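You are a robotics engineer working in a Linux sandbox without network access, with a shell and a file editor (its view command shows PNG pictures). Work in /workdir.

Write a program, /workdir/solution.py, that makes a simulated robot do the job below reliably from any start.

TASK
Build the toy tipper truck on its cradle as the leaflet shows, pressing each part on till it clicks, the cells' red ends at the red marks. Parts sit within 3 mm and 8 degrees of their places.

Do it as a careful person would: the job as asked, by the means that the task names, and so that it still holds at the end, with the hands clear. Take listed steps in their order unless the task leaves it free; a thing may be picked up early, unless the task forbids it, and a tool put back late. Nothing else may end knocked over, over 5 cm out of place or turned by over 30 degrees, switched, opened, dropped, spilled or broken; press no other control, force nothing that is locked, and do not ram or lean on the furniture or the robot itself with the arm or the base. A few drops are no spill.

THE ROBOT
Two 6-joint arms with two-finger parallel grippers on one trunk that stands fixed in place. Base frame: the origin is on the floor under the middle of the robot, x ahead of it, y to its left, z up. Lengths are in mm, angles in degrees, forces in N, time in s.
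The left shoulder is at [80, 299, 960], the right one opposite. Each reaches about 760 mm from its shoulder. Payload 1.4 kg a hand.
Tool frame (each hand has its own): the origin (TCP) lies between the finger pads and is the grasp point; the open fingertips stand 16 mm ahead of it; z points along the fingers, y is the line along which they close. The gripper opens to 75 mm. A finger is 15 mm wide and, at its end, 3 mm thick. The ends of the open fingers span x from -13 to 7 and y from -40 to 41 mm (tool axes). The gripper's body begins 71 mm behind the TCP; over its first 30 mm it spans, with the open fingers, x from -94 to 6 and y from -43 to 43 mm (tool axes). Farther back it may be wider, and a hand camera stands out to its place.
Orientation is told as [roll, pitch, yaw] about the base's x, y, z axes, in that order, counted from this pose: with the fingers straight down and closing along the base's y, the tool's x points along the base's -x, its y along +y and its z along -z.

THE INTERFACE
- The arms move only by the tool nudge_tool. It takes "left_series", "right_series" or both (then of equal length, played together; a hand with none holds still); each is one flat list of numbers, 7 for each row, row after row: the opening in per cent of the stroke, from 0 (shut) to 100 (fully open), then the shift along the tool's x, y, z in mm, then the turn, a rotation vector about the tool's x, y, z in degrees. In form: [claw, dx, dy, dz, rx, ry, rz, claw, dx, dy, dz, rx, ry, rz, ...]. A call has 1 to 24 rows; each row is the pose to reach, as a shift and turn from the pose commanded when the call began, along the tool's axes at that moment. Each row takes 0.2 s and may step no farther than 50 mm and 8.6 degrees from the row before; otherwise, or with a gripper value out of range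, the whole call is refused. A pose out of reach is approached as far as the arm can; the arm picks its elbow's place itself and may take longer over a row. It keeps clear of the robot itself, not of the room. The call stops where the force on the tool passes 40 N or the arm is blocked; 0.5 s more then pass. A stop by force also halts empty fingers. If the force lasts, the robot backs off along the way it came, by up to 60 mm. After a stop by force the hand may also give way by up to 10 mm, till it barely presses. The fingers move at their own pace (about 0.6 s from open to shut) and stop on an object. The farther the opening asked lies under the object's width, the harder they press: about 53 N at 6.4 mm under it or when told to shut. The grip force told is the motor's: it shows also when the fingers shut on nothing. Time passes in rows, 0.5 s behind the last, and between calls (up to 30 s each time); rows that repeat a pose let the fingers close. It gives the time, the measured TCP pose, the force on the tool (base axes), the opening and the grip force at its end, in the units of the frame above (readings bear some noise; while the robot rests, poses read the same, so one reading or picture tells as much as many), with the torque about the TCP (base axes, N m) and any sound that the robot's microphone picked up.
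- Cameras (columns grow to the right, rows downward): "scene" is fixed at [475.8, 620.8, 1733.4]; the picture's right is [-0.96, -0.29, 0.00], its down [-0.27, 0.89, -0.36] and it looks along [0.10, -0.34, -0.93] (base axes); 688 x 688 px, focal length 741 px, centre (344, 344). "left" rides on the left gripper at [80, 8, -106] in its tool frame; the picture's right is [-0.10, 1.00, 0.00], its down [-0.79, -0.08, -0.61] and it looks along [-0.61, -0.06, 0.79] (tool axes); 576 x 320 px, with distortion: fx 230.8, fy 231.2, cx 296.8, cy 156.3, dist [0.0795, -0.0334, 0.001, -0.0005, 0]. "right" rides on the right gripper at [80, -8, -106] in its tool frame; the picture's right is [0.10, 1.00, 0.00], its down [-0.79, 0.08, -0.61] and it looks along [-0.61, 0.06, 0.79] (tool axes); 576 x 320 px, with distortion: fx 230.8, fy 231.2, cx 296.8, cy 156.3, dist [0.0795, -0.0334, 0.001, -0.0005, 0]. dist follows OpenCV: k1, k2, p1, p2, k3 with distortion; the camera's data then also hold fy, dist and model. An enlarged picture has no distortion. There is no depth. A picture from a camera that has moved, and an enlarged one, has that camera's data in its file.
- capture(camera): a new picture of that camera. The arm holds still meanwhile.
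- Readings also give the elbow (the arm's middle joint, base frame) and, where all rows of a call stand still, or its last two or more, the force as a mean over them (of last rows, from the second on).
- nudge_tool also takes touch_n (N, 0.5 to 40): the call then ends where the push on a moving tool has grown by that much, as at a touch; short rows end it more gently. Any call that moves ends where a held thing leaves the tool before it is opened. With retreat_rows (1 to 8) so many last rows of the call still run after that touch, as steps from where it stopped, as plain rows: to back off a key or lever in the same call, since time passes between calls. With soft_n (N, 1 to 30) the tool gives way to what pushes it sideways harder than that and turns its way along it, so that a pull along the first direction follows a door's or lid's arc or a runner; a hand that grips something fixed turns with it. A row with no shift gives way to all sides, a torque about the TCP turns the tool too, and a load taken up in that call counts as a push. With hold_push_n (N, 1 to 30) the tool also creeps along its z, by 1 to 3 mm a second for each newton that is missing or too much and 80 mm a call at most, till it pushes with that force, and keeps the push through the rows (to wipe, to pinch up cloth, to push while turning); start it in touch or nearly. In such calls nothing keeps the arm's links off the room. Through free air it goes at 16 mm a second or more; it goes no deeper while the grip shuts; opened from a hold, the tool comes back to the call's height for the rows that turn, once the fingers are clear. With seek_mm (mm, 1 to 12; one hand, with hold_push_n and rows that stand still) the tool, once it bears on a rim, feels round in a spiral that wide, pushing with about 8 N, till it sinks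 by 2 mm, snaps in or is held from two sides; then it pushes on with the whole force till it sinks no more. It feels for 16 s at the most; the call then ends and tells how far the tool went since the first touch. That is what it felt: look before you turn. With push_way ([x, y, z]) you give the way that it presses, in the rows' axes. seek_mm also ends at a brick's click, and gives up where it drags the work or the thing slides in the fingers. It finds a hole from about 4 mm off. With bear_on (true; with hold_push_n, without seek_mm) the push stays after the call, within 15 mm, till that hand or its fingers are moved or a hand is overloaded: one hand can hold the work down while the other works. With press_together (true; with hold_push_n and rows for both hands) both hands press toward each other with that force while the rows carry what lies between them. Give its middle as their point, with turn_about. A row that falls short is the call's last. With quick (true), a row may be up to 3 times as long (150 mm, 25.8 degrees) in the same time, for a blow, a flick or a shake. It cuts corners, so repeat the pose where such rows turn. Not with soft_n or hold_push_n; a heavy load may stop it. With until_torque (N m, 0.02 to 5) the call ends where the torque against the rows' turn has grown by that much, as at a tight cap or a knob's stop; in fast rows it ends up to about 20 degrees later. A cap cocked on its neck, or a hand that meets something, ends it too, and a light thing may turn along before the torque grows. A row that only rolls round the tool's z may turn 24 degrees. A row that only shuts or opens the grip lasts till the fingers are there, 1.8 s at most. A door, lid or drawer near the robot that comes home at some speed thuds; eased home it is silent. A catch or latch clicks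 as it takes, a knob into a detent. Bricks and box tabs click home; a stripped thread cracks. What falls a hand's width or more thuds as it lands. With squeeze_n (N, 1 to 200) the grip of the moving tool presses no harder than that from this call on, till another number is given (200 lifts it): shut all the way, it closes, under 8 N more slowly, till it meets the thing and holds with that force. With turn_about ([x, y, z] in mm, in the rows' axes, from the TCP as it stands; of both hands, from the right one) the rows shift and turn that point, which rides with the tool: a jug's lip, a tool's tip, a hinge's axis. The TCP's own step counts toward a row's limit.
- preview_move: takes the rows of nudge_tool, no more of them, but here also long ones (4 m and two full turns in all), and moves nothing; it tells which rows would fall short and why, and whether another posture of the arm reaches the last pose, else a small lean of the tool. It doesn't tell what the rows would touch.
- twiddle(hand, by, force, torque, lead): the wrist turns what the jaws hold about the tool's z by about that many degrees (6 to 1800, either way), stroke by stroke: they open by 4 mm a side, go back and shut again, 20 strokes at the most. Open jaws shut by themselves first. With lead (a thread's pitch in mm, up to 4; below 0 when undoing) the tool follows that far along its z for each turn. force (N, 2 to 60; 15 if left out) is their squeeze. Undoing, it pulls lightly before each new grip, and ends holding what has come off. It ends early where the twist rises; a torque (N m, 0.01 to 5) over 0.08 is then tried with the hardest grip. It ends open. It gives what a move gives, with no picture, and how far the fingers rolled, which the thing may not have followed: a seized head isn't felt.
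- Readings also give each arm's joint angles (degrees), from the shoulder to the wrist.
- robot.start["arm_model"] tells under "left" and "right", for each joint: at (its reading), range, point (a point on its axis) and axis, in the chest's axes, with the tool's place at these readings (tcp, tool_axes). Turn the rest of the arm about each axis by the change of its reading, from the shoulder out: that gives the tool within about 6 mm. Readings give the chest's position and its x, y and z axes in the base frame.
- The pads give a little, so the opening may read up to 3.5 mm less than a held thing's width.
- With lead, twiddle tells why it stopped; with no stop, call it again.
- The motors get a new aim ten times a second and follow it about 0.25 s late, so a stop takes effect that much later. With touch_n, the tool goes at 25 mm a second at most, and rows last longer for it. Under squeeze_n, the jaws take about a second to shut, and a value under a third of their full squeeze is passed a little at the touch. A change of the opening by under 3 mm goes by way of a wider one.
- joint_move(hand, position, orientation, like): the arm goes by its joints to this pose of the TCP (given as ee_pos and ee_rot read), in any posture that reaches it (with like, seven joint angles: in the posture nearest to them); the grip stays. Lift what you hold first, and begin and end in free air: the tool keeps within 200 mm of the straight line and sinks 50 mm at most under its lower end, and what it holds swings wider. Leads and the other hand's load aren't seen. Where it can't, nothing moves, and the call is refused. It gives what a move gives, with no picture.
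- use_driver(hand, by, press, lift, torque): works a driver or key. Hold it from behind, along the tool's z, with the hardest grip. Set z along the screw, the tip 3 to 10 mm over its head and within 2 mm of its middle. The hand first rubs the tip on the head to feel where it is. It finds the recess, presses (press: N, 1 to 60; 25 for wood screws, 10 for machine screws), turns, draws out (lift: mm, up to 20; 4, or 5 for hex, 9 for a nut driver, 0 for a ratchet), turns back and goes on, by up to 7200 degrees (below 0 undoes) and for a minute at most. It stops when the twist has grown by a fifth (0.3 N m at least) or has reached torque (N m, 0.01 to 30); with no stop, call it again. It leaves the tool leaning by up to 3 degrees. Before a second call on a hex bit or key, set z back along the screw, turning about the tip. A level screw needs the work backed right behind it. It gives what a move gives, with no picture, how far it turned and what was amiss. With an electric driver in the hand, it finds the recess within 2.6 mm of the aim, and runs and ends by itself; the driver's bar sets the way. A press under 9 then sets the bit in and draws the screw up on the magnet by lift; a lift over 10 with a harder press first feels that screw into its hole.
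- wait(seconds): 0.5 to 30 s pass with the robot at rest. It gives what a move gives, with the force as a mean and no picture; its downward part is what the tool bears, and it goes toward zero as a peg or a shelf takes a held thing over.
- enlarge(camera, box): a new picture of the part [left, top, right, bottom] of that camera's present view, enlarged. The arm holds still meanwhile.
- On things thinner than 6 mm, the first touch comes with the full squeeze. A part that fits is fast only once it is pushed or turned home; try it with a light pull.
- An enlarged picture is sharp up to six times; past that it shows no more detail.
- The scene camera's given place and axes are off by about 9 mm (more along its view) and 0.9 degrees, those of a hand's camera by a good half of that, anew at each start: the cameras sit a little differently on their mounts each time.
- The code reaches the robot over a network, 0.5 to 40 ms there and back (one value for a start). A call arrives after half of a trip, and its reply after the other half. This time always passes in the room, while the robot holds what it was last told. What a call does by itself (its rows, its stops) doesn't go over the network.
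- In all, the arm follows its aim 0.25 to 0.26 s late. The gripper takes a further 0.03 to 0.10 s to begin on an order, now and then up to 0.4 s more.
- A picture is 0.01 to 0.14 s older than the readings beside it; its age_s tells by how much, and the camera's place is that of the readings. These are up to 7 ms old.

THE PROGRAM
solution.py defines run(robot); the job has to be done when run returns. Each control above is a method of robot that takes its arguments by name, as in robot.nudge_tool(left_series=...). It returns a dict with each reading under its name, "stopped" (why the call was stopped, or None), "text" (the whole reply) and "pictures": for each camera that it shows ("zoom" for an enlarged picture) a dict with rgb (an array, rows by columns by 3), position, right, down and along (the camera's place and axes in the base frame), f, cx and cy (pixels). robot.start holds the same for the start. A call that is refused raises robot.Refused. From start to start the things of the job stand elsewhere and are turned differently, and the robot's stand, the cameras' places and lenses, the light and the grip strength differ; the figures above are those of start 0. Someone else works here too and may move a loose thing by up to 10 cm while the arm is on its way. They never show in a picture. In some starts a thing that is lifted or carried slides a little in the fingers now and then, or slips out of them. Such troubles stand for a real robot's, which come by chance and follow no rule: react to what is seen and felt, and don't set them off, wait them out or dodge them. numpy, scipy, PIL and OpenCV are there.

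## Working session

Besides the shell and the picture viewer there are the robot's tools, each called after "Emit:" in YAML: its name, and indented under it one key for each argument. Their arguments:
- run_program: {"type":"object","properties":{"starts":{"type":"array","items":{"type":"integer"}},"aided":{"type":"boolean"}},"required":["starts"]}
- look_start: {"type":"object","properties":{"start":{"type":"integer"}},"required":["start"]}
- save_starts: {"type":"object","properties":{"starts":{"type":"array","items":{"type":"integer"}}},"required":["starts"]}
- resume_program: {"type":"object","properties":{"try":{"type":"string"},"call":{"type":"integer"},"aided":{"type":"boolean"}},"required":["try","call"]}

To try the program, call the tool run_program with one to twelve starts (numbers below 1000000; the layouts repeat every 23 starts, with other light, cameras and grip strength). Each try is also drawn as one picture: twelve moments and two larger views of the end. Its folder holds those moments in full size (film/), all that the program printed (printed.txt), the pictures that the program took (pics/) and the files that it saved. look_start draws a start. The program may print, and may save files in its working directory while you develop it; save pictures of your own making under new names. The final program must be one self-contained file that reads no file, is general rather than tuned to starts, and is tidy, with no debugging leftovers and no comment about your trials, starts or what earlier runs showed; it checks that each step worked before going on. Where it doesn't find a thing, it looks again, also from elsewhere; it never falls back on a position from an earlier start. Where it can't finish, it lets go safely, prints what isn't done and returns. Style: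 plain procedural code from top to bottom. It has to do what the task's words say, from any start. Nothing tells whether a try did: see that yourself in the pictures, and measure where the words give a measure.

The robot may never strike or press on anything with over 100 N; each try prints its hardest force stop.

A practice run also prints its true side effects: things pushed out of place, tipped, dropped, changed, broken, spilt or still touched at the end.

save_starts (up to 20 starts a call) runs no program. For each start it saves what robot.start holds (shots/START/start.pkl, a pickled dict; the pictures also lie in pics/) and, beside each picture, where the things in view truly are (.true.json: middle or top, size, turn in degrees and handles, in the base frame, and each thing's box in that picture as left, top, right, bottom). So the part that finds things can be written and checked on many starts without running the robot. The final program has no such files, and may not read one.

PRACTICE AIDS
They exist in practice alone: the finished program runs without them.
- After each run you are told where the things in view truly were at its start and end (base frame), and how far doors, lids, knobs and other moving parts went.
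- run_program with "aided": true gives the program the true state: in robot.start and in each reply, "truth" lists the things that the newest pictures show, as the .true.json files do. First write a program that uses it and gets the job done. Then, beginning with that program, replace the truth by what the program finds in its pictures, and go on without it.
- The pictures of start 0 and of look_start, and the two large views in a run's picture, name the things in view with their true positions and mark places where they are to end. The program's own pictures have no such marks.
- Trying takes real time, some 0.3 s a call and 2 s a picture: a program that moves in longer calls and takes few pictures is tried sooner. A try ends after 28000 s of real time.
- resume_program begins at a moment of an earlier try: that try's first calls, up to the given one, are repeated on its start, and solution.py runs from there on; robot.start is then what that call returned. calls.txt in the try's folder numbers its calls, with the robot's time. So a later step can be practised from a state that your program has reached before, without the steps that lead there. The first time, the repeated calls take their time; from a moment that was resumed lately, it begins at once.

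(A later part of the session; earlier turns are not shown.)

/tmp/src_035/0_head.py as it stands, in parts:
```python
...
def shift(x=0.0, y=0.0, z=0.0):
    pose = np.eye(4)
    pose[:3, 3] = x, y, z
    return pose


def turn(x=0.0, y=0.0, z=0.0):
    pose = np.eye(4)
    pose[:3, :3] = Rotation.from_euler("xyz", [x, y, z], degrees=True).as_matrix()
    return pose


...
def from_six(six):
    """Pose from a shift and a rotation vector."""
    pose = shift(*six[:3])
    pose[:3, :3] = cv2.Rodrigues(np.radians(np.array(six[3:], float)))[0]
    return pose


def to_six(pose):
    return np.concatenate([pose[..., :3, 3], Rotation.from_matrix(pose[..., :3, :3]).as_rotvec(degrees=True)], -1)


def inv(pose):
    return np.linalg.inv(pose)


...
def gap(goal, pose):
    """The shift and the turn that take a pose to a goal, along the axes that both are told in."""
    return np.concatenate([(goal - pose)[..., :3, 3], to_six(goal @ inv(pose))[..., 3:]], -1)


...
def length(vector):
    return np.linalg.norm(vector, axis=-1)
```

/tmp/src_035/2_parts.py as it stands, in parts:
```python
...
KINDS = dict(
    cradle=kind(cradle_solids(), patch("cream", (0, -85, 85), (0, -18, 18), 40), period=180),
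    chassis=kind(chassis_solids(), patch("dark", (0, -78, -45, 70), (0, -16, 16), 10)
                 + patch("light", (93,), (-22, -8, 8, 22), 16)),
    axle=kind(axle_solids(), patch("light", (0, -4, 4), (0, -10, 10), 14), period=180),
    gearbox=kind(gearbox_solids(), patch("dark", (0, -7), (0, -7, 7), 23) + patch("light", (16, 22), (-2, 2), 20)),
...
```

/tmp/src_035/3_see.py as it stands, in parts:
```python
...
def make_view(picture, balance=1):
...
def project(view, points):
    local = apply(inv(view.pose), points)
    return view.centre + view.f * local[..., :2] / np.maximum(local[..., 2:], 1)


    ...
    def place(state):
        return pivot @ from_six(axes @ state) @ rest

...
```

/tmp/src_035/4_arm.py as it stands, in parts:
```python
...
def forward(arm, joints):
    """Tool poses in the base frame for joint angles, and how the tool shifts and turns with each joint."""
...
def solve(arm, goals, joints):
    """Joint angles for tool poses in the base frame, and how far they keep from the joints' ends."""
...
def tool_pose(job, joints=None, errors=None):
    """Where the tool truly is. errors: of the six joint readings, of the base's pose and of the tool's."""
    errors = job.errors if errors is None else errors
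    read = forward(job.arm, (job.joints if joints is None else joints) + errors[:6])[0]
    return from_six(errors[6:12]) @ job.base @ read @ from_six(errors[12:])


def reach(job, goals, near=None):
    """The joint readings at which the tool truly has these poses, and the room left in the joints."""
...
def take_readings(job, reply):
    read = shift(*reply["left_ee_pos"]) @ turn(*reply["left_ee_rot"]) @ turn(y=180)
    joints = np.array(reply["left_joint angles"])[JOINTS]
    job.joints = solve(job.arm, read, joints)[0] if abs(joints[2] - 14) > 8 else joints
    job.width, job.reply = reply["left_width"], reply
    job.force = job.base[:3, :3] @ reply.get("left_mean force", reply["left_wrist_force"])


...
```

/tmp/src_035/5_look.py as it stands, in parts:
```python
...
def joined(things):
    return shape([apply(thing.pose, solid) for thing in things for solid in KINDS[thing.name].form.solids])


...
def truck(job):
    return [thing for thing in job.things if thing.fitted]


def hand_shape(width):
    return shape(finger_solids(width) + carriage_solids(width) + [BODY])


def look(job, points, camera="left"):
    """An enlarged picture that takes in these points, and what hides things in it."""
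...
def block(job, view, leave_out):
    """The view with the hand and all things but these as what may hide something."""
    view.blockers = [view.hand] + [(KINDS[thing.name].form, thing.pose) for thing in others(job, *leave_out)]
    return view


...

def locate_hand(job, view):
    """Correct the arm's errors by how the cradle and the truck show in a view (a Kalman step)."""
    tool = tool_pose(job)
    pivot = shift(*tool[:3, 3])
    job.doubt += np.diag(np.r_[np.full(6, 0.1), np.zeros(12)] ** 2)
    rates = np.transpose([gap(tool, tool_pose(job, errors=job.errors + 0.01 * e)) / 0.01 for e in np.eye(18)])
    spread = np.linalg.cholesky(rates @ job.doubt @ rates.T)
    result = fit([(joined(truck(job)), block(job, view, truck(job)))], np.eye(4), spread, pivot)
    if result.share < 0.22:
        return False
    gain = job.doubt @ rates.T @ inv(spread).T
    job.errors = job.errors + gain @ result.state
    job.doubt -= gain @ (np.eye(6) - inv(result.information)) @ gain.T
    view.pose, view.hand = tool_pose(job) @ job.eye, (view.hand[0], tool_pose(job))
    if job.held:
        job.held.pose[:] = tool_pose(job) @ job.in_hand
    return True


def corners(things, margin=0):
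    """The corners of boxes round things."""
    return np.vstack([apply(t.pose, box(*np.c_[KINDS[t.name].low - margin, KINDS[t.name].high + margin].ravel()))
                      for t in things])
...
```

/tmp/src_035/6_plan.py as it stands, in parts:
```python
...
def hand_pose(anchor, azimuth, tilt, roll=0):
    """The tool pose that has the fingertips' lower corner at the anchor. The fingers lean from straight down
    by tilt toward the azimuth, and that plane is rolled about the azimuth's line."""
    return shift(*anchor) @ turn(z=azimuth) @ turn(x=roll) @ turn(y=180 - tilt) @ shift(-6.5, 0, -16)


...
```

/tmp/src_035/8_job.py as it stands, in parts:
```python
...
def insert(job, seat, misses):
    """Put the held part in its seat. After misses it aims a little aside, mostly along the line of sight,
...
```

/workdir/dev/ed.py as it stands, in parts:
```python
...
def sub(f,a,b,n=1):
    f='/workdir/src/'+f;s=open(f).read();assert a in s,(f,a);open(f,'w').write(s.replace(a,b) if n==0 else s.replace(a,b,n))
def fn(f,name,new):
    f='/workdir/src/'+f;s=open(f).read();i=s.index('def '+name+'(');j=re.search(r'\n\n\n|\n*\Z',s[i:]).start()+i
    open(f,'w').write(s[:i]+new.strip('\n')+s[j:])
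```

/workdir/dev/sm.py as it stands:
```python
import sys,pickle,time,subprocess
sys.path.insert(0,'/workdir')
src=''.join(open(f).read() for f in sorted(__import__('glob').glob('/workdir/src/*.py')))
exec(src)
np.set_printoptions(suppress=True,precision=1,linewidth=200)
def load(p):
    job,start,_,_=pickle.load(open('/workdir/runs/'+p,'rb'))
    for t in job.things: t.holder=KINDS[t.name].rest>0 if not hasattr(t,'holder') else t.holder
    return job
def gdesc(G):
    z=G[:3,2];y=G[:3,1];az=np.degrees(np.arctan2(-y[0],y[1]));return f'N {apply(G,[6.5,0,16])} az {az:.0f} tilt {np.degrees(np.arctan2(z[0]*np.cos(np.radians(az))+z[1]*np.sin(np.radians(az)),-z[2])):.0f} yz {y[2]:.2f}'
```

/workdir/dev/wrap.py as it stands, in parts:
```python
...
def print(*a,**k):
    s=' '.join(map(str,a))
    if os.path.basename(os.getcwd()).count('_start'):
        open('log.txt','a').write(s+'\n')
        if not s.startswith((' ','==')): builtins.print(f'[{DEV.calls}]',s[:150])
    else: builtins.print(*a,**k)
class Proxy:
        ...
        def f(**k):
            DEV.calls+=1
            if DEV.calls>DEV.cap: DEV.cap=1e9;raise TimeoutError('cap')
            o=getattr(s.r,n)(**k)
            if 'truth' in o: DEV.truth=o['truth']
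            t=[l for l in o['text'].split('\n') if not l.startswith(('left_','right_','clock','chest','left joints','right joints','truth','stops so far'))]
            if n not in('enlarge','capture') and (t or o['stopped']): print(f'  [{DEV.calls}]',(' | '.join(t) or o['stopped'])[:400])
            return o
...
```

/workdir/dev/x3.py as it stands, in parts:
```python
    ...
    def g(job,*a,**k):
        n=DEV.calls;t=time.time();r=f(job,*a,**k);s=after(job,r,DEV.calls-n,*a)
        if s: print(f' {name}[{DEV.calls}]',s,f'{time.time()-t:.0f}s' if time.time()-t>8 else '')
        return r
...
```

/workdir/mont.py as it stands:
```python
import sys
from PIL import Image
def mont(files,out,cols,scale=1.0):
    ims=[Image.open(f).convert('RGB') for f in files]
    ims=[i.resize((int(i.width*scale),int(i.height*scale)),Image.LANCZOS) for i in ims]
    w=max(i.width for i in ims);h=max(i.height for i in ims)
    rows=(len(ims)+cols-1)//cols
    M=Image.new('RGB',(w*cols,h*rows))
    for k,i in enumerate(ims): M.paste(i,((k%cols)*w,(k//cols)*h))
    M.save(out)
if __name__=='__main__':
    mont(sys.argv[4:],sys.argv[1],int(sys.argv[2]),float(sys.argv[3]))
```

```bash
cd /workdir; cat > /tmp/kal.py <<'E'
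exec(open('/workdir/dev/sm.py').read())
import glob,os,json
from PIL import Image
WB0=shift(601,175.8,748)@turn(z=-135)
def pic(f):
    d=json.load(open(f));d['rgb']=np.array(Image.open(f[:-4]+'png').convert('RGB'));return d
def old(job): return np.diag(np.r_[1, 1.5, 1.5, 1.5, 1.5, 1.5, 15, 15, 18, 0.3, 0.3, 1.2, 2, 2, 2, 0.5, 0.5, 0.5]**2)
def new(job,sj=2.5,sp=5):
    D=np.diag(np.r_[np.full(6,sj), 15, 15, 18, 0.3, 0.3, 1.2, 2, 2, 2, 0.5, 0.5, 0.5]**2)
    Jp=forward(job.arm,reach(job,hand_pose((30,-65,150),115,15))[0])[1][:3]
    D[:6,:6]=inv(inv(D[:6,:6])+Jp.T@Jp/sp**2);return D
_fit=fit
def fit(*a):
    global R
    R=_fit(*a);return R
for r in sys.argv[1:]:
    job,start,calls,_=pickle.load(open(f'/workdir/runs/{r}/ck_ready.pkl','rb'))
    j0=SimpleNamespace(**vars(job));j0.errors=np.zeros(18);j0.base=np.eye(4);take_readings(j0,start)
    eye0=inv(tool_pose(j0))@make_view(start['pictures']['left']).pose
    P=[p for p in map(pic,sorted(glob.glob(f'/workdir/runs/{r}/pics/*zoom.json'))[:40]) if p['position'][2]<1300][3:7]
    later=[load(f[len('/workdir/runs/'):]) for f in glob.glob(f'/workdir/runs/{r}/ck_*.pkl') if 'seek' not in f and 'stuck' not in f and 'ready' not in f]
    for prior in (old,new):
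        job.errors=np.zeros(18);job.doubt=prior(job);out=f'{r} {prior.__name__}'
        for p in P:
            view=make_view(p,job.balance['left']);job.joints,room=solve(job.arm,view.pose@inv(eye0),np.array([10,50,60,50,90,0.]))
            T=tool_pose(job);view.pose=T@job.eye;view.hand=(hand_shape(22),T)
            locate_hand(job,view);g=gap(tool_pose(job),T);out+=f' | {R.share:.2f} {length(g[:3]):.1f} {length(g[3:]):.1f}'
        e=[length(gap(tool_pose(l),tool_pose(job,l.joints))[:3]) for l in later] or [0]
        print(out,'err',job.errors[:6],to_six(from_six(job.errors[6:12])@job.base@WB0)[:3],f'later {np.mean(e):.1f} {np.max(e):.1f}',flush=True)
E
(python3 /tmp/kal.py 036_start4 035_start6 035_start2 035_start7 035_start8 > /tmp/k1.txt &  python3 /tmp/kal.py 035_start10 035_start11 034_start1 033_start9 033_start26 > /tmp/k2.txt; wait); cat /tmp/k1.txt /tmp/k2.txt
```

```text
036_start4 old | 0.49 25.2 5.1 | 0.34 11.9 0.3 | 0.09 0.0 0.0 | 0.48 7.8 0.5 err [-0.5  3.  -3.7 -4.3  0.1 -0.4] [ 25.1 -23.5   8.6] later 0.0 0.0
036_start4 new | 0.47 24.6 4.8 | 0.31 13.9 0.5 | 0.10 0.0 0.0 | 0.46 6.5 1.7 err [-0.   2.5 -3.2 -4.3  0.   0.2] [ 19.3 -24.1   6.7] later 0.0 0.0
035_start6 old | 0.55 23.3 3.5 | 0.51 3.4 0.3 | 0.48 7.2 1.3 | 0.48 2.0 0.1 err [ 0.3  2.3 -1.3 -4.1  1.8  1.2] [ 19.5 -14.8  13.3] later 4.7 7.1
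035_start6 new | 0.52 23.6 3.5 | 0.51 3.1 0.4 | 0.46 9.4 1.2 | 0.49 2.3 0.3 err [ 0.4  1.4 -0.7 -3.9  1.8  1.2] [ 18.3 -13.3   8.8] later 4.6 7.0
035_start2 old | 0.52 19.8 3.4 | 0.58 1.5 0.2 | 0.54 1.1 0.2 | 0.56 0.9 0.3 err [0.2 0.3 0.1 0.  1.7 1.2] [2.6 2.9 4.6] later 1.5 3.2
035_start2 new | 0.52 20.1 3.5 | 0.58 1.4 0.2 | 0.55 1.2 0.2 | 0.56 1.0 0.4 err [ 0.4  0.3 -0.1  0.1  1.8  1.4] [1.3 1.2 3.6] later 1.4 3.1
035_start7 old | 0.48 17.5 2.9 | 0.56 2.5 0.1 | 0.51 1.6 0.1 | 0.56 0.7 0.3 err [ 0.5  0.8  0.3 -0.1  2.  -0.5] [0.5 3.3 7.5] later 1.4 2.4
035_start7 new | 0.50 18.0 2.9 | 0.57 1.7 0.1 | 0.50 1.8 0.2 | 0.56 0.9 0.3 err [ 0.8  0.6 -0.   0.3  2.  -0.5] [-1.6  1.2  4.1] later 1.4 2.5
035_start8 old | 0.51 30.6 5.9 | 0.62 3.0 0.2 | 0.57 3.5 0.2 | 0.59 3.9 0.2 err [ 1.1  1.2  0.   1.8  1.  -3.7] [-10.5   3.7   6.6] later 2.4 4.0
035_start8 new | 0.52 31.2 5.7 | 0.63 2.8 0.1 | 0.58 2.3 0.2 | 0.60 1.8 0.3 err [ 0.9  1.3 -1.2  2.7  1.  -3.8] [-8.6  2.3  1.7] later 2.4 4.0
035_start10 old | 0.52 15.5 0.9 | 0.56 2.1 0.5 | 0.55 2.0 0.3 | 0.55 0.4 0.3 err [ 0.5  0.8  0.1 -0.5 -1.   0.4] [-6.5 -5.6  6.9] later 1.4 3.4
035_start10 new | 0.52 15.5 0.9 | 0.55 2.4 0.5 | 0.55 1.9 0.2 | 0.55 0.7 0.3 err [ 0.   0.5 -0.  -0.2 -1.1  0.4] [-3.4 -3.4  4.2] later 1.6 3.4
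035_start11 old | 0.47 13.0 4.2 | 0.53 2.6 0.5 | 0.51 4.2 0.9 | 0.51 0.5 0.4 err [-0.3  0.8 -0.5  2.4 -1.2 -3.5] [-3.   5.1  2.3] later 2.3 5.2
035_start11 new | 0.47 12.6 4.1 | 0.53 1.6 0.6 | 0.51 3.2 0.8 | 0.51 2.2 0.3 err [-0.1  1.1 -1.3  2.9 -1.2 -3.6] [-3.8  2.6  0.5] later 2.3 5.4
034_start1 old | 0.51 21.1 2.7 | 0.54 9.0 0.4 | 0.56 2.0 0.3 | 0.54 4.7 0.3 err [-1.2  1.4 -3.5  4.4 -1.2 -1. ] [ 2.7  2.4 -6.4] later 2.6 5.7
034_start1 new | 0.50 20.9 2.6 | 0.56 8.4 0.2 | 0.56 2.6 0.3 | 0.53 6.1 0.3 err [-0.7  2.1 -4.3  4.4 -1.1 -1. ] [ 0.1 -1.3 -4.9] later 3.0 6.8
033_start9 old | 0.51 24.4 5.0 | 0.54 1.7 0.3 | 0.54 3.0 0.7 | 0.53 0.8 0.4 err [ 0.2  1.1  0.   0.3 -0.6 -4. ] [-3.   0.9  8.3] later 1.4 2.5
033_start9 new | 0.52 24.4 5.0 | 0.54 1.0 0.3 | 0.54 2.3 0.5 | 0.53 0.5 0.3 err [ 0.2  0.9 -0.4  0.9 -0.7 -4.3] [-3.1  0.4  4.1] later 1.4 2.8
033_start26 old | 0.50 19.7 3.5 | 0.61 1.8 0.2 | 0.57 1.1 0.4 | 0.62 2.4 0.4 err [-0.7  0.3  0.2  0.5 -1.2  1.2] [-0.1  2.5  2.8] later 1.1 2.1
033_start26 new | 0.50 19.6 3.5 | 0.61 2.1 0.3 | 0.58 0.8 0.3 | 0.62 2.7 0.3 err [-0.7  0.2  0.1  0.6 -1.3  1.5] [0.3 2.1 1.7] later 1.0 2.4
```

```bash
cd /workdir; cat > /tmp/kal2.py <<'E'
exec(open('/tmp/kal.py').read().split('for r in sys.argv')[0])
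for r in sys.argv[1:]:
    job,start,calls,_=pickle.load(open(f'/workdir/runs/{r}/ck_ready.pkl','rb'))
    j0=SimpleNamespace(**vars(job));j0.errors=np.zeros(18);j0.base=np.eye(4);take_readings(j0,start)
    eye0=inv(tool_pose(j0))@make_view(start['pictures']['left']).pose
    P=[p for p in map(pic,sorted(glob.glob(f'/workdir/runs/{r}/pics/*zoom.json'))[:40]) if p['position'][2]<1300][3:7]
    rows=[];rot=np.zeros(3)
    for p in P:
        view=make_view(p,job.balance['left']);q,room=solve(job.arm,view.pose@inv(eye0),np.array([10,50,60,50,90,0.]))
        T0=inv(WB0)@forward(job.arm,q)[0];T=shift(*T0[:3,3])@from_six(np.r_[0,0,0,rot])@shift(*-T0[:3,3])@T0
        for k in range(2):
            view.pose=T@job.eye;view.blockers=[(hand_shape(22),T)]
            R=max((_fit([(KINDS['cradle'].form,view)],np.eye(4),s,shift(*T[:3,3])) for s in ((6,6,6,3,3,3),(3,3,3,2,2,2),(12,12,12,2,2,2))),key=lambda r:r.share)
            T=inv(R.pose)@T
        g=gap(T,T0);rot=g[3:] if R.share>.4 else rot
        print(r,q,f'{R.share:.2f}',g,flush=True)
E
(python3 /tmp/kal2.py 036_start4 035_start6 035_start2  > /tmp/k1.txt &  python3 /tmp/kal2.py 035_start11 034_start1 035_start8 > /tmp/k2.txt; wait); cat /tmp/k1.txt /tmp/k2.txt
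```

```text
036_start4 [10.7 42.1 59.3 64.2 87.6 -9.5] 0.51 [3.6 4.  7.6 4.1 3.2 1.3]
036_start4 [ 11.1  60.8  39.   60.3  83.5 -13.7] 0.50 [ 7.4 -2.5  7.1  4.1  3.2  1.6]
036_start4 [ 15.5  82.4  21.4  87.  118.   53.2] 0.16 [ 1.5  7.7 -2.9  5.9  2.4 -2.2]
036_start4 [  8.2  42.6  79.1  38.7  58.8 -46.2] 0.50 [ 5.5 -0.1 10.2  4.1  3.4  1.3]
035_start6 [13.4 49.8 46.4 69.2 88.4 -5.1] 0.54 [4.2 4.9 5.  0.9 2.7 1.1]
035_start6 [ 10.8  57.2  46.9  54.   82.4 -13.6] 0.52 [5.3 2.1 6.2 1.2 2.4 1.1]
035_start6 [ 14.7  72.4  27.2  72.1 117.7  53.6] 0.53 [ 8.4 -3.   3.4  3.   2.9  0.8]
035_start6 [  6.8  40.6  82.3  32.3  57.1 -46. ] 0.51 [4.5 0.2 6.7 0.8 2.4 0.9]
035_start2 [13.7 46.4 56.6 62.2 89.  -4.5] 0.53 [ 2.   4.1  2.9 -2.5  1.4  1.6]
035_start2 [ 10.6  52.5  54.1  47.2  81.6 -14. ] 0.58 [ 3.1  1.   0.4 -1.4  0.6  1.5]
035_start2 [ 14.9  64.2  33.   62.8 117.6  54.1] 0.56 [-2.   1.3  1.9 -0.2  0.2  1.2]
035_start2 [  7.2  38.1  85.4  28.7  57.6 -46.3] 0.57 [ 1.8 -0.6 -0.4 -1.5  0.4  1.3]
035_start11 [11.9 53.7 41.2 70.6 87.9 -7.6] 0.47 [-1.5 -1.8 -1.6 -2.7 -1.4 -3.5]
035_start11 [11.6 51.1 56.6 45.6 85.2 -8.9] 0.55 [-1.5 -0.6 -3.9 -3.1 -0.9 -3.8]
035_start11 [ 16.   62.8  34.9  61.1 120.6  59.8] 0.53 [ 0.3 -6.1 -6.1 -4.4 -2.8 -3.4]
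035_start11 [  8.1  35.7  89.2  25.   60.7 -40.7] 0.53 [-1.1  1.  -3.4 -1.4  0.2 -3.6]
034_start1 [10.7 63.1 20.2 79.6 88.  -8.1] 0.51 [ 2.3 -6.9 -5.4 -2.2 -1.7 -0.9]
034_start1 [ 11.8  53.5  50.8  48.7  85.  -11.2] 0.58 [-3.4 -2.6 -3.6 -2.1 -1.5 -1. ]
034_start1 [ 16.5  69.3  25.6  66.1 121.3  57.2] 0.57 [-1.8 -7.  -5.9 -2.5 -2.2 -0.9]
034_start1 [  8.4  36.1  88.7  25.2  59.8 -43.1] 0.56 [-1.6 -0.5 -2.6 -1.5 -1.1 -0.9]
035_start8 [13.5 44.7 62.8 57.8 87.9 -7.7] 0.51 [-3.2  0.5  1.1 -4.2  0.  -3. ]
035_start8 [11.  49.2 59.3 43.7 83.2 -9.5] 0.63 [-0.8  0.1 -4.4 -3.6  0.8 -2.5]
035_start8 [ 15.4  60.5  39.5  58.3 118.9  58.5] 0.59 [ 0.2 -4.9 -3.4 -4.5 -0.5 -2.5]
035_start8 [  7.3  36.4  88.7  25.3  58.2 -41.6] 0.61 [-1.3  2.6 -5.5 -2.2  1.4 -1.9]
```

```bash
cd /workdir; cat > /tmp/a.py <<'E'
exec(open('/workdir/dev/sm.py').read())
import re
WB0=shift(601,175.8,748)@turn(z=-135)
D=pickle.load(open('/tmp/D.pk','rb'));D={k:v[1:] for k,v in D.items()}
for l in open('/tmp/k1.txt').read().split('\n')+open('/tmp/k2.txt').read().split('\n'):
    if not l: continue
    r=l.split()[0];q,g=[np.array(x.split(),float) for x in re.findall(r'\[(.*?)\]',l)]
    if float(l.split(']')[1].split()[0])<.4: continue
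    job=load(r+'/ck_ready.pkl');P,J=forward(job.arm,q);R=inv(WB0)[:3,:3]
    D.setdefault(r,[]).extend([(q,g,np.vstack([R@J[:3],R@J[3:]]),inv(WB0)@P)])
def fitm(rows,cols,prior):
    A=np.vstack([cols(*x) for x in rows]);y=np.concatenate([x[1] for x in rows]);w=np.tile([1,1,1,3,3,3],len(rows))
    A_=A*w[:,None];H=A_.T@A_+np.diag(1/np.array(prior,float)**2);p=np.linalg.solve(H,A_.T@(y*w));res=(y-A@p).reshape(-1,6)
    ev=((res*[1,1,1,3,3,3])**2).sum()+((p/prior)**2).sum()+np.linalg.slogdet(H)[1]+2*np.log(prior).sum()
    return p,np.sqrt(np.median((res[:,:3]**2).sum(1))),np.sqrt(np.median((res[:,3:]**2).sum(1))),ev
def tool(read): return np.block([[read[:3,:3],np.zeros((3,3))],[np.zeros((3,3)),read[:3,:3]]])
rot=np.array([0,0,0,1,1,1])[:,None]
J0=D['035_start2'][-3][2]
for r in ('036_start4','035_start6','035_start2','035_start11','034_start1','035_start8','035_start7','035_start10'):
    rows=D[r];out=f'{r:12s}';T=[2]*3+[.5]*3
    for name,cols,prior in (('fix',lambda q,g,J,rd:np.c_[J,tool(rd),np.eye(6)[:,:3]],[3]*6+T+[1.5]*3),
        ('comp',lambda q,g,J,rd:np.c_[J-J0*(1-rot),tool(rd),np.eye(6)[:,:3]],[2.5]*6+T+[4]*3),
        ('s.3',lambda q,g,J,rd:np.c_[J*(.3+.7*rot),tool(rd),np.eye(6)[:,:3]],[3]*6+T+[1.5]*3),
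        ('two',lambda q,g,J,rd:np.c_[J,J*rot,tool(rd),np.eye(6)[:,:3]],[1]*6+[2]*6+T+[4]*3),
        ('Wrot',lambda q,g,J,rd:np.c_[J,np.eye(6)[:,3:],tool(rd),np.eye(6)[:,:3]],[1,1,1,1,1,2.5]+[2]*3+T+[4]*3),
        ('Wcmp',lambda q,g,J,rd:np.c_[J-J0*(1-rot),np.eye(6)[:,3:],tool(rd),np.eye(6)[:,:3]],[1.5,1.5,1.5,1.5,1.5,2.5]+[1.5]*3+T+[4]*3)):
        p,a,b,ev=fitm(rows,cols,prior);out+=f' | {name}: {a:.1f} {b:.2f} {ev:.0f}'
        if name=='comp': p1=p
    print(out,p1[:6],p1[-3:])
E
python3 /tmp/a.py
```

```text
036_start4   | fix: 3.3 0.59 161 | comp: 1.6 0.21 60 | s.3: 3.0 0.25 92 | two: 3.0 0.15 71 | Wrot: 3.0 0.19 75 | Wcmp: 2.1 0.17 64 [-1.   3.5 -3.4 -5.2  0.4  0.2] [ 4.8 -1.9  8.1]
035_start6   | fix: 1.2 0.46 314 | comp: 1.5 0.34 161 | s.3: 1.6 0.33 228 | two: 1.6 0.31 195 | Wrot: 1.6 0.30 188 | Wcmp: 1.5 0.29 164 [ 1.2  2.3 -2.  -3.8  2.   1.9] [5.5 0.2 6.8]
035_start2   | fix: 1.4 0.25 145 | comp: 1.2 0.24 140 | s.3: 1.8 0.26 155 | two: 1.3 0.26 150 | Wrot: 1.3 0.29 148 | Wcmp: 1.3 0.27 143 [ 0.8  1.2 -0.2 -0.6  2.   1.6] [ 1.7  0.4 -0.5]
035_start11  | fix: 1.3 0.34 120 | comp: 1.3 0.32 108 | s.3: 1.5 0.33 124 | two: 1.1 0.33 116 | Wrot: 1.2 0.34 114 | Wcmp: 1.1 0.34 110 [-0.9  0.7 -0.5  2.4 -1.2 -4.2] [-2.  -2.2 -5.7]
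034_start1   | fix: 1.6 0.29 162 | comp: 1.8 0.29 157 | s.3: 1.7 0.24 178 | two: 1.7 0.26 169 | Wrot: 1.7 0.29 169 | Wcmp: 1.8 0.24 163 [-0.3  0.9 -1.8  3.3 -1.1 -1. ] [-2.3 -4.7 -3. ]
035_start8   | fix: 1.6 0.27 162 | comp: 1.4 0.28 138 | s.3: 1.9 0.27 201 | two: 1.3 0.26 150 | Wrot: 1.3 0.25 150 | Wcmp: 1.3 0.28 138 [ 0.3  0.8 -0.6  2.5  1.1 -3. ] [-2.3 -1.2 -3.7]
035_start7   | fix: 0.7 0.15 81 | comp: 0.6 0.16 69 | s.3: 0.9 0.18 91 | two: 0.6 0.15 79 | Wrot: 0.5 0.16 79 | Wcmp: 0.7 0.16 72 [ 0.5  1.3  0.  -0.4  2.3 -0.4] [-0.5  1.2 -0.1]
035_start10  | fix: 1.2 0.22 101 | comp: 1.0 0.25 94 | s.3: 1.2 0.23 96 | two: 1.0 0.24 99 | Wrot: 1.1 0.24 98 | Wcmp: 1.1 0.24 95 [-0.1  1.3 -0.2 -0.8 -0.6  0.7] [-0.8 -0.2 -0.3]
```

```bash
cd /workdir; cat dev/ed.py; cat > /tmp/e.py <<'E'
import sys;sys.path.insert(0,'/workdir/dev')
from ed import *
fn('5_look.py','locate_hand','''def locate_hand(job, view):
    """Correct the arm's errors by how the cradle and the truck show in a view (a Kalman step).
    Where they don't show well within the expected spread, a wider one is tried."""
    tool = tool_pose(job)
    job.doubt += np.diag(np.r_[np.full(6, 0.1), np.zeros(12)] ** 2)
    rates = np.transpose([gap(tool, tool_pose(job, errors=job.errors + 0.01 * e)) / 0.01 for e in np.eye(18)])
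    spread = np.linalg.cholesky(rates @ job.doubt @ rates.T)
    sights, pivot = [(joined(truck(job)), block(job, view, truck(job)))], shift(*tool[:3, 3])
    result, scale = fit(sights, np.eye(4), spread, pivot), 1
    if result.share < 0.42:
        wider = fit(sights, np.eye(4), 3 * spread, pivot)
        result, scale = (wider, 3) if wider.share > max(result.share + 0.08, 0.3) else (result, 1)
    if result.share < 0.22:
        return False
    gain = job.doubt @ rates.T @ inv(spread).T
    job.errors = job.errors + scale * gain @ result.state
    job.doubt -= gain @ (np.eye(6) - scale ** 2 * inv(result.information)) @ gain.T
    view.pose, view.hand = tool_pose(job) @ job.eye, (view.hand[0], tool_pose(job))
    if job.held:
        job.held.pose[:] = tool_pose(job) @ job.in_hand
    return True
''')
sub('5_look.py','def locate_hand(job, view):','''def first_doubt(job):
    """The covariance of the arm's errors before any look. Those of the joints turn the hand by some degrees,
    but leave the fingertips nearly in place."""
    spread = np.diag([1.2, 2.2, 2.2, 2.8, 2, 3, 15, 15, 18, 0.3, 0.3, 1.2, 2, 2, 2, 0.5, 0.5, 0.5])
    spread[6:9, :6] = -job.base[:3, :3] @ forward(job.arm, job.joints)[1][:3] @ spread[:6, :6]
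    return spread @ spread.T


def locate_hand(job, view):''')
E
python3 /tmp/e.py; python3 - <<'E'
s=open('/tmp/kal.py').read()
a=s.index('def new(');b=s.index('_fit=fit')
s=s[:a]+'''def new(job):
    job.joints=reach(job,hand_pose((20,-10,110),90,40))[0];return first_doubt(job)
'''+s[b:]
s=s.replace('for prior in (old,new)','for prior in (new,)')
open('/tmp/kal.py','w').write(s)
E
(python3 /tmp/kal.py 036_start4 035_start6 035_start2 035_start7 035_start8 > /tmp/k3.txt &  python3 /tmp/kal.py 035_start10 035_start11 034_start1 033_start9 033_start26 > /tmp/k4.txt; wait); cat /tmp/k3.txt /tmp/k4.txt; grep -h "locate_hand share" runs/035*/log.txt | awk '{print int($4*20)/20}' | sort -n | uniq -c
```

```text
import re
def sub(f,a,b,n=1):
    f='/workdir/src/'+f;s=open(f).read();assert a in s,(f,a);open(f,'w').write(s.replace(a,b) if n==0 else s.replace(a,b,n))
def fn(f,name,new):
    f='/workdir/src/'+f;s=open(f).read();i=s.index('def '+name+'(');j=re.search(r'\n\n\n|\n*\Z',s[i:]).start()+i
    open(f,'w').write(s[:i]+new.strip('\n')+s[j:])
036_start4 new | 0.50 25.3 5.3 | 0.47 13.7 0.2 | 0.12 0.0 0.0 | 0.48 4.6 0.4 err [-0.   5.5 -6.2 -4.9  0.3  0.7] [ 29.  -32.5  16.6] later 0.0 0.0
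035_start6 new | 0.54 23.5 3.6 | 0.52 3.3 0.4 | 0.50 6.2 1.2 | 0.48 2.3 0.1 err [-0.1  2.9 -1.4 -4.6  1.9  1.4] [ 23.8 -13.1  18.5] later 4.8 7.2
035_start2 new | 0.52 20.6 4.0 | 0.56 2.4 0.8 | 0.53 1.9 0.5 | 0.56 1.7 0.3 err [-0.7  0.7  0.1 -0.1  1.7  0.9] [8.5 7.8 7.4] later 1.8 2.9
035_start7 new | 0.47 15.0 4.1 | 0.56 4.4 1.0 | 0.50 2.7 0.3 | 0.54 2.9 0.5 err [ 0.3  1.6  0.2 -0.3  2.1 -1.1] [ 2.2  5.5 12.7] later 2.0 2.9
035_start8 new | 0.52 30.5 5.9 | 0.63 3.8 0.1 | 0.57 2.9 0.3 | 0.59 4.5 0.2 err [ 0.5  1.2 -0.2  2.1  1.  -4.2] [-6.5  6.2  5.1] later 2.4 4.6
035_start10 new | 0.51 15.0 1.3 | 0.54 3.3 0.9 | 0.54 2.6 0.3 | 0.54 1.8 0.4 err [ 0.4  1.2  0.1 -0.6 -1.   0.1] [-6.6 -5.   9.5] later 1.3 3.5
035_start11 new | 0.47 13.2 4.3 | 0.54 2.6 0.4 | 0.51 3.8 0.8 | 0.52 0.9 0.4 err [-0.3  0.7 -0.5  2.8 -1.3 -4. ] [-3.9  6.1  1. ] later 2.0 4.6
034_start1 new | 0.51 21.2 2.7 | 0.56 9.3 0.4 | 0.56 2.2 0.2 | 0.53 5.1 0.3 err [-1.2  1.4 -3.8  4.8 -1.3 -1.2] [ 2.   3.  -8.1] later 2.6 6.0
033_start9 new | 0.52 24.4 5.0 | 0.54 0.7 0.2 | 0.54 2.4 0.5 | 0.53 1.0 0.3 err [ 0.2  1.1  0.1  0.4 -0.7 -4.5] [-3.4  1.4  8.2] later 1.4 2.7
033_start26 new | 0.48 20.0 3.5 | 0.61 2.4 0.2 | 0.57 1.3 0.5 | 0.62 2.3 0.3 err [-1.   0.3  0.4  0.5 -1.3  1.3] [2.  4.6 3.7] later 1.2 2.1
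      3 0
      5 0.05
      1 0.1
      3 0.2
      7 0.25
     12 0.3
     46 0.35
     93 0.4
     86 0.45
     95 0.5
     38 0.55
      4 0.6
      3 0.65
      3 0.7
      3 0.75
      1 0.8
      1 0.85
      3 0.9
      1 0.95
```

```bash
cd /workdir; ls runs/036_start4/pics | tail -12; cat runs/036_start4/pics/049_zoom.json; echo; cat runs/035_start2/pics/049_zoom.json; python3 mont.py v/a.png 2 1.2 runs/036_start4/pics/049_zoom.png runs/035_start2/pics/049_zoom.png
```

```text
035_zoom.json
035_zoom.png
038_zoom.json
038_zoom.png
042_zoom.json
042_zoom.png
045_zoom.json
045_zoom.png
050_zoom.json
050_zoom.png
055_zoom.json
055_zoom.png

{"position": [524.6, 120.5, 913.9], "right": [-0.631, 0.7752, 0.0319], "down": [0.267, 0.1784, 0.947], "along": [0.7285, 0.6061, -0.3195], "f": 237.0, "cx": 297.5, "cy": 156.8, "age_s": 0.022}cat: runs/036_start4/pics/049_zoom.json: No such file or directory
Traceback (most recent call last):
  File "/workdir/mont.py", line 12, in <module>
    mont(sys.argv[4:],sys.argv[1],int(sys.argv[2]),float(sys.argv[3]))
    ~~~~^^^^^^^^^^^^^^^^^^^^^^^^^^^^^^^^^^^^^^^^^^^^^^^^^^^^^^^^^^^^^^
  File "/workdir/mont.py", line 4, in mont
    ims=[Image.open(f).convert('RGB') for f in files]
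         ~~~~~~~~~~^^^
FileNotFoundError: [Errno 2] No such file or directory: 'runs/036_start4/pics/049_zoom.png'
```

View /workdir/v/a.png

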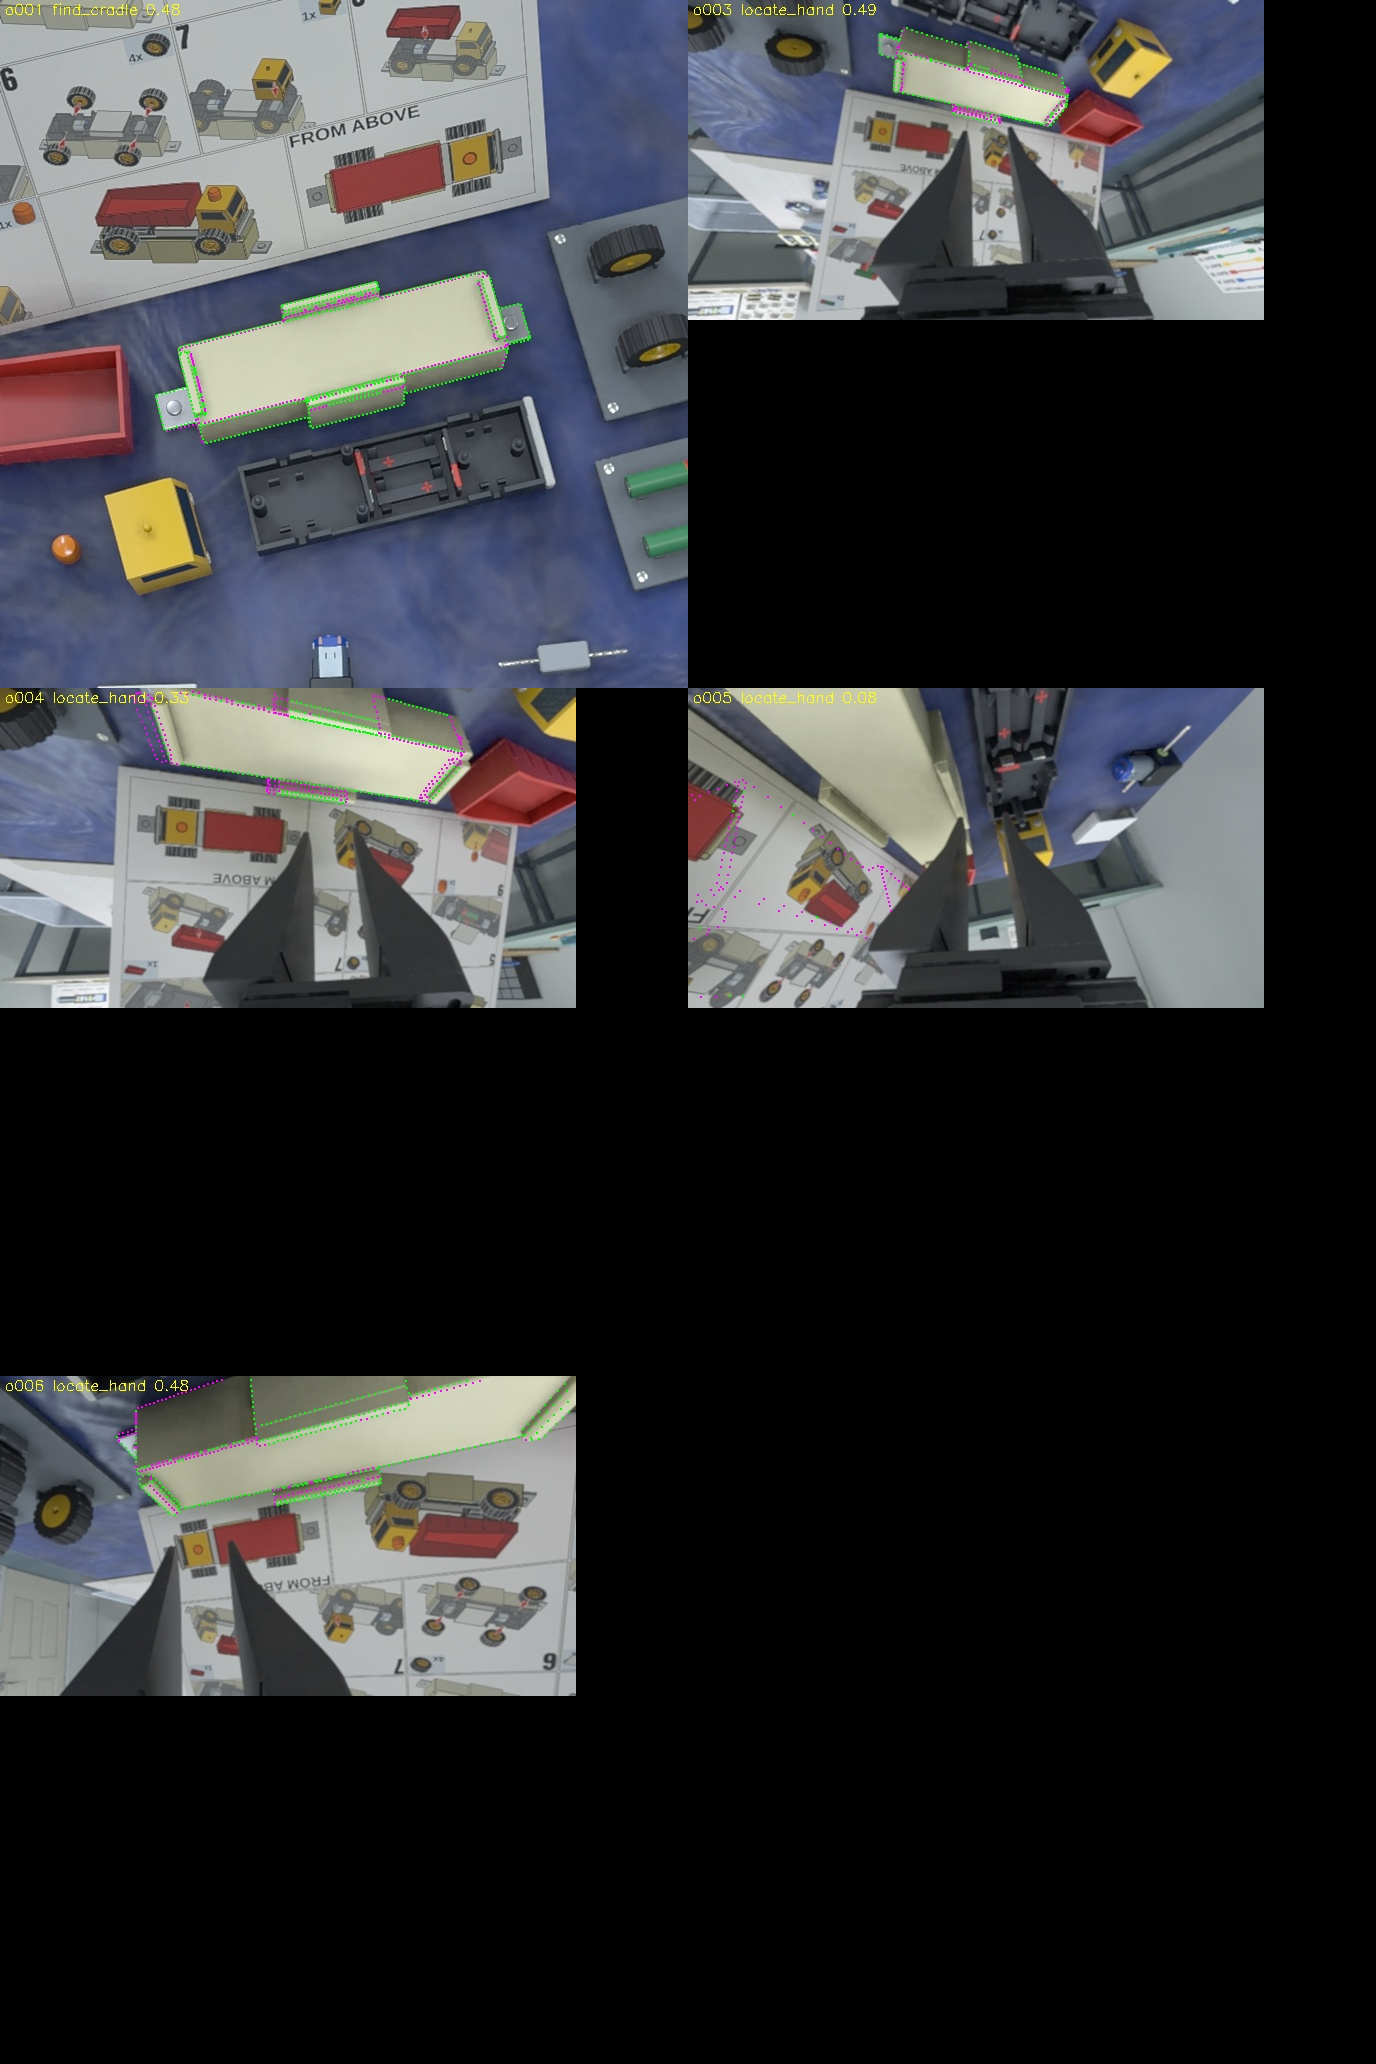

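```bash
cd /workdir; cat > /tmp/a.py <<'E'
exec(open('/tmp/kal.py').read().split('for r in sys.argv')[0])
p=pic('/workdir/runs/036_start4/pics/050_zoom.json');v=make_view(p);v.pose=inv(WB0)@v.pose
print(v.pose,v.f,v.centre)
X=np.array([(-170.6,-193.4,19.7),(-60,-200,15),(-97,-26,43),(-140,-82,50),(-72,-78,30)]);U=np.array([(418,135),(457,77),(277,142),(342,162),(327,115)],float)
print(project(v,X))
K=np.array([[v.f,0,v.centre[0]],[0,v.f,v.centre[1]],[0,0,1]]);P=inv(v.pose)
ok,r,t=cv2.solvePnP(X,U,K,None,cv2.Rodrigues(P[:3,:3])[0],P[:3,3].copy().reshape(3,1),True)
Q=inv(from_six(np.r_[t.ravel(),np.degrees(r.ravel())]));print(gap(Q,v.pose));v.pose=Q;print(project(v,X)-U)
E
python3 /tmp/a.py
```

```text
[[ -0.2  -0.5  -0.8 134. ]
 [ -0.9   0.5  -0.1 -74.7]
 [  0.4   0.7  -0.6  93.5]
 [  0.    0.    0.    1. ]] 237.0 [297.5 156.8]
[[396.9 198.1]
 [418.4 143.8]
 [273.5 279. ]
 [333.8 261.7]
 [312.7 229.4]]
[-1.7 -6.4 69.3 26.3  9.  -2.2]
[[ 0.3  2.2]
 [ 1.1 -1.8]
 [ 5.3  2.4]
 [-6.7 -2.9]
 [-0.8  0.6]]
```

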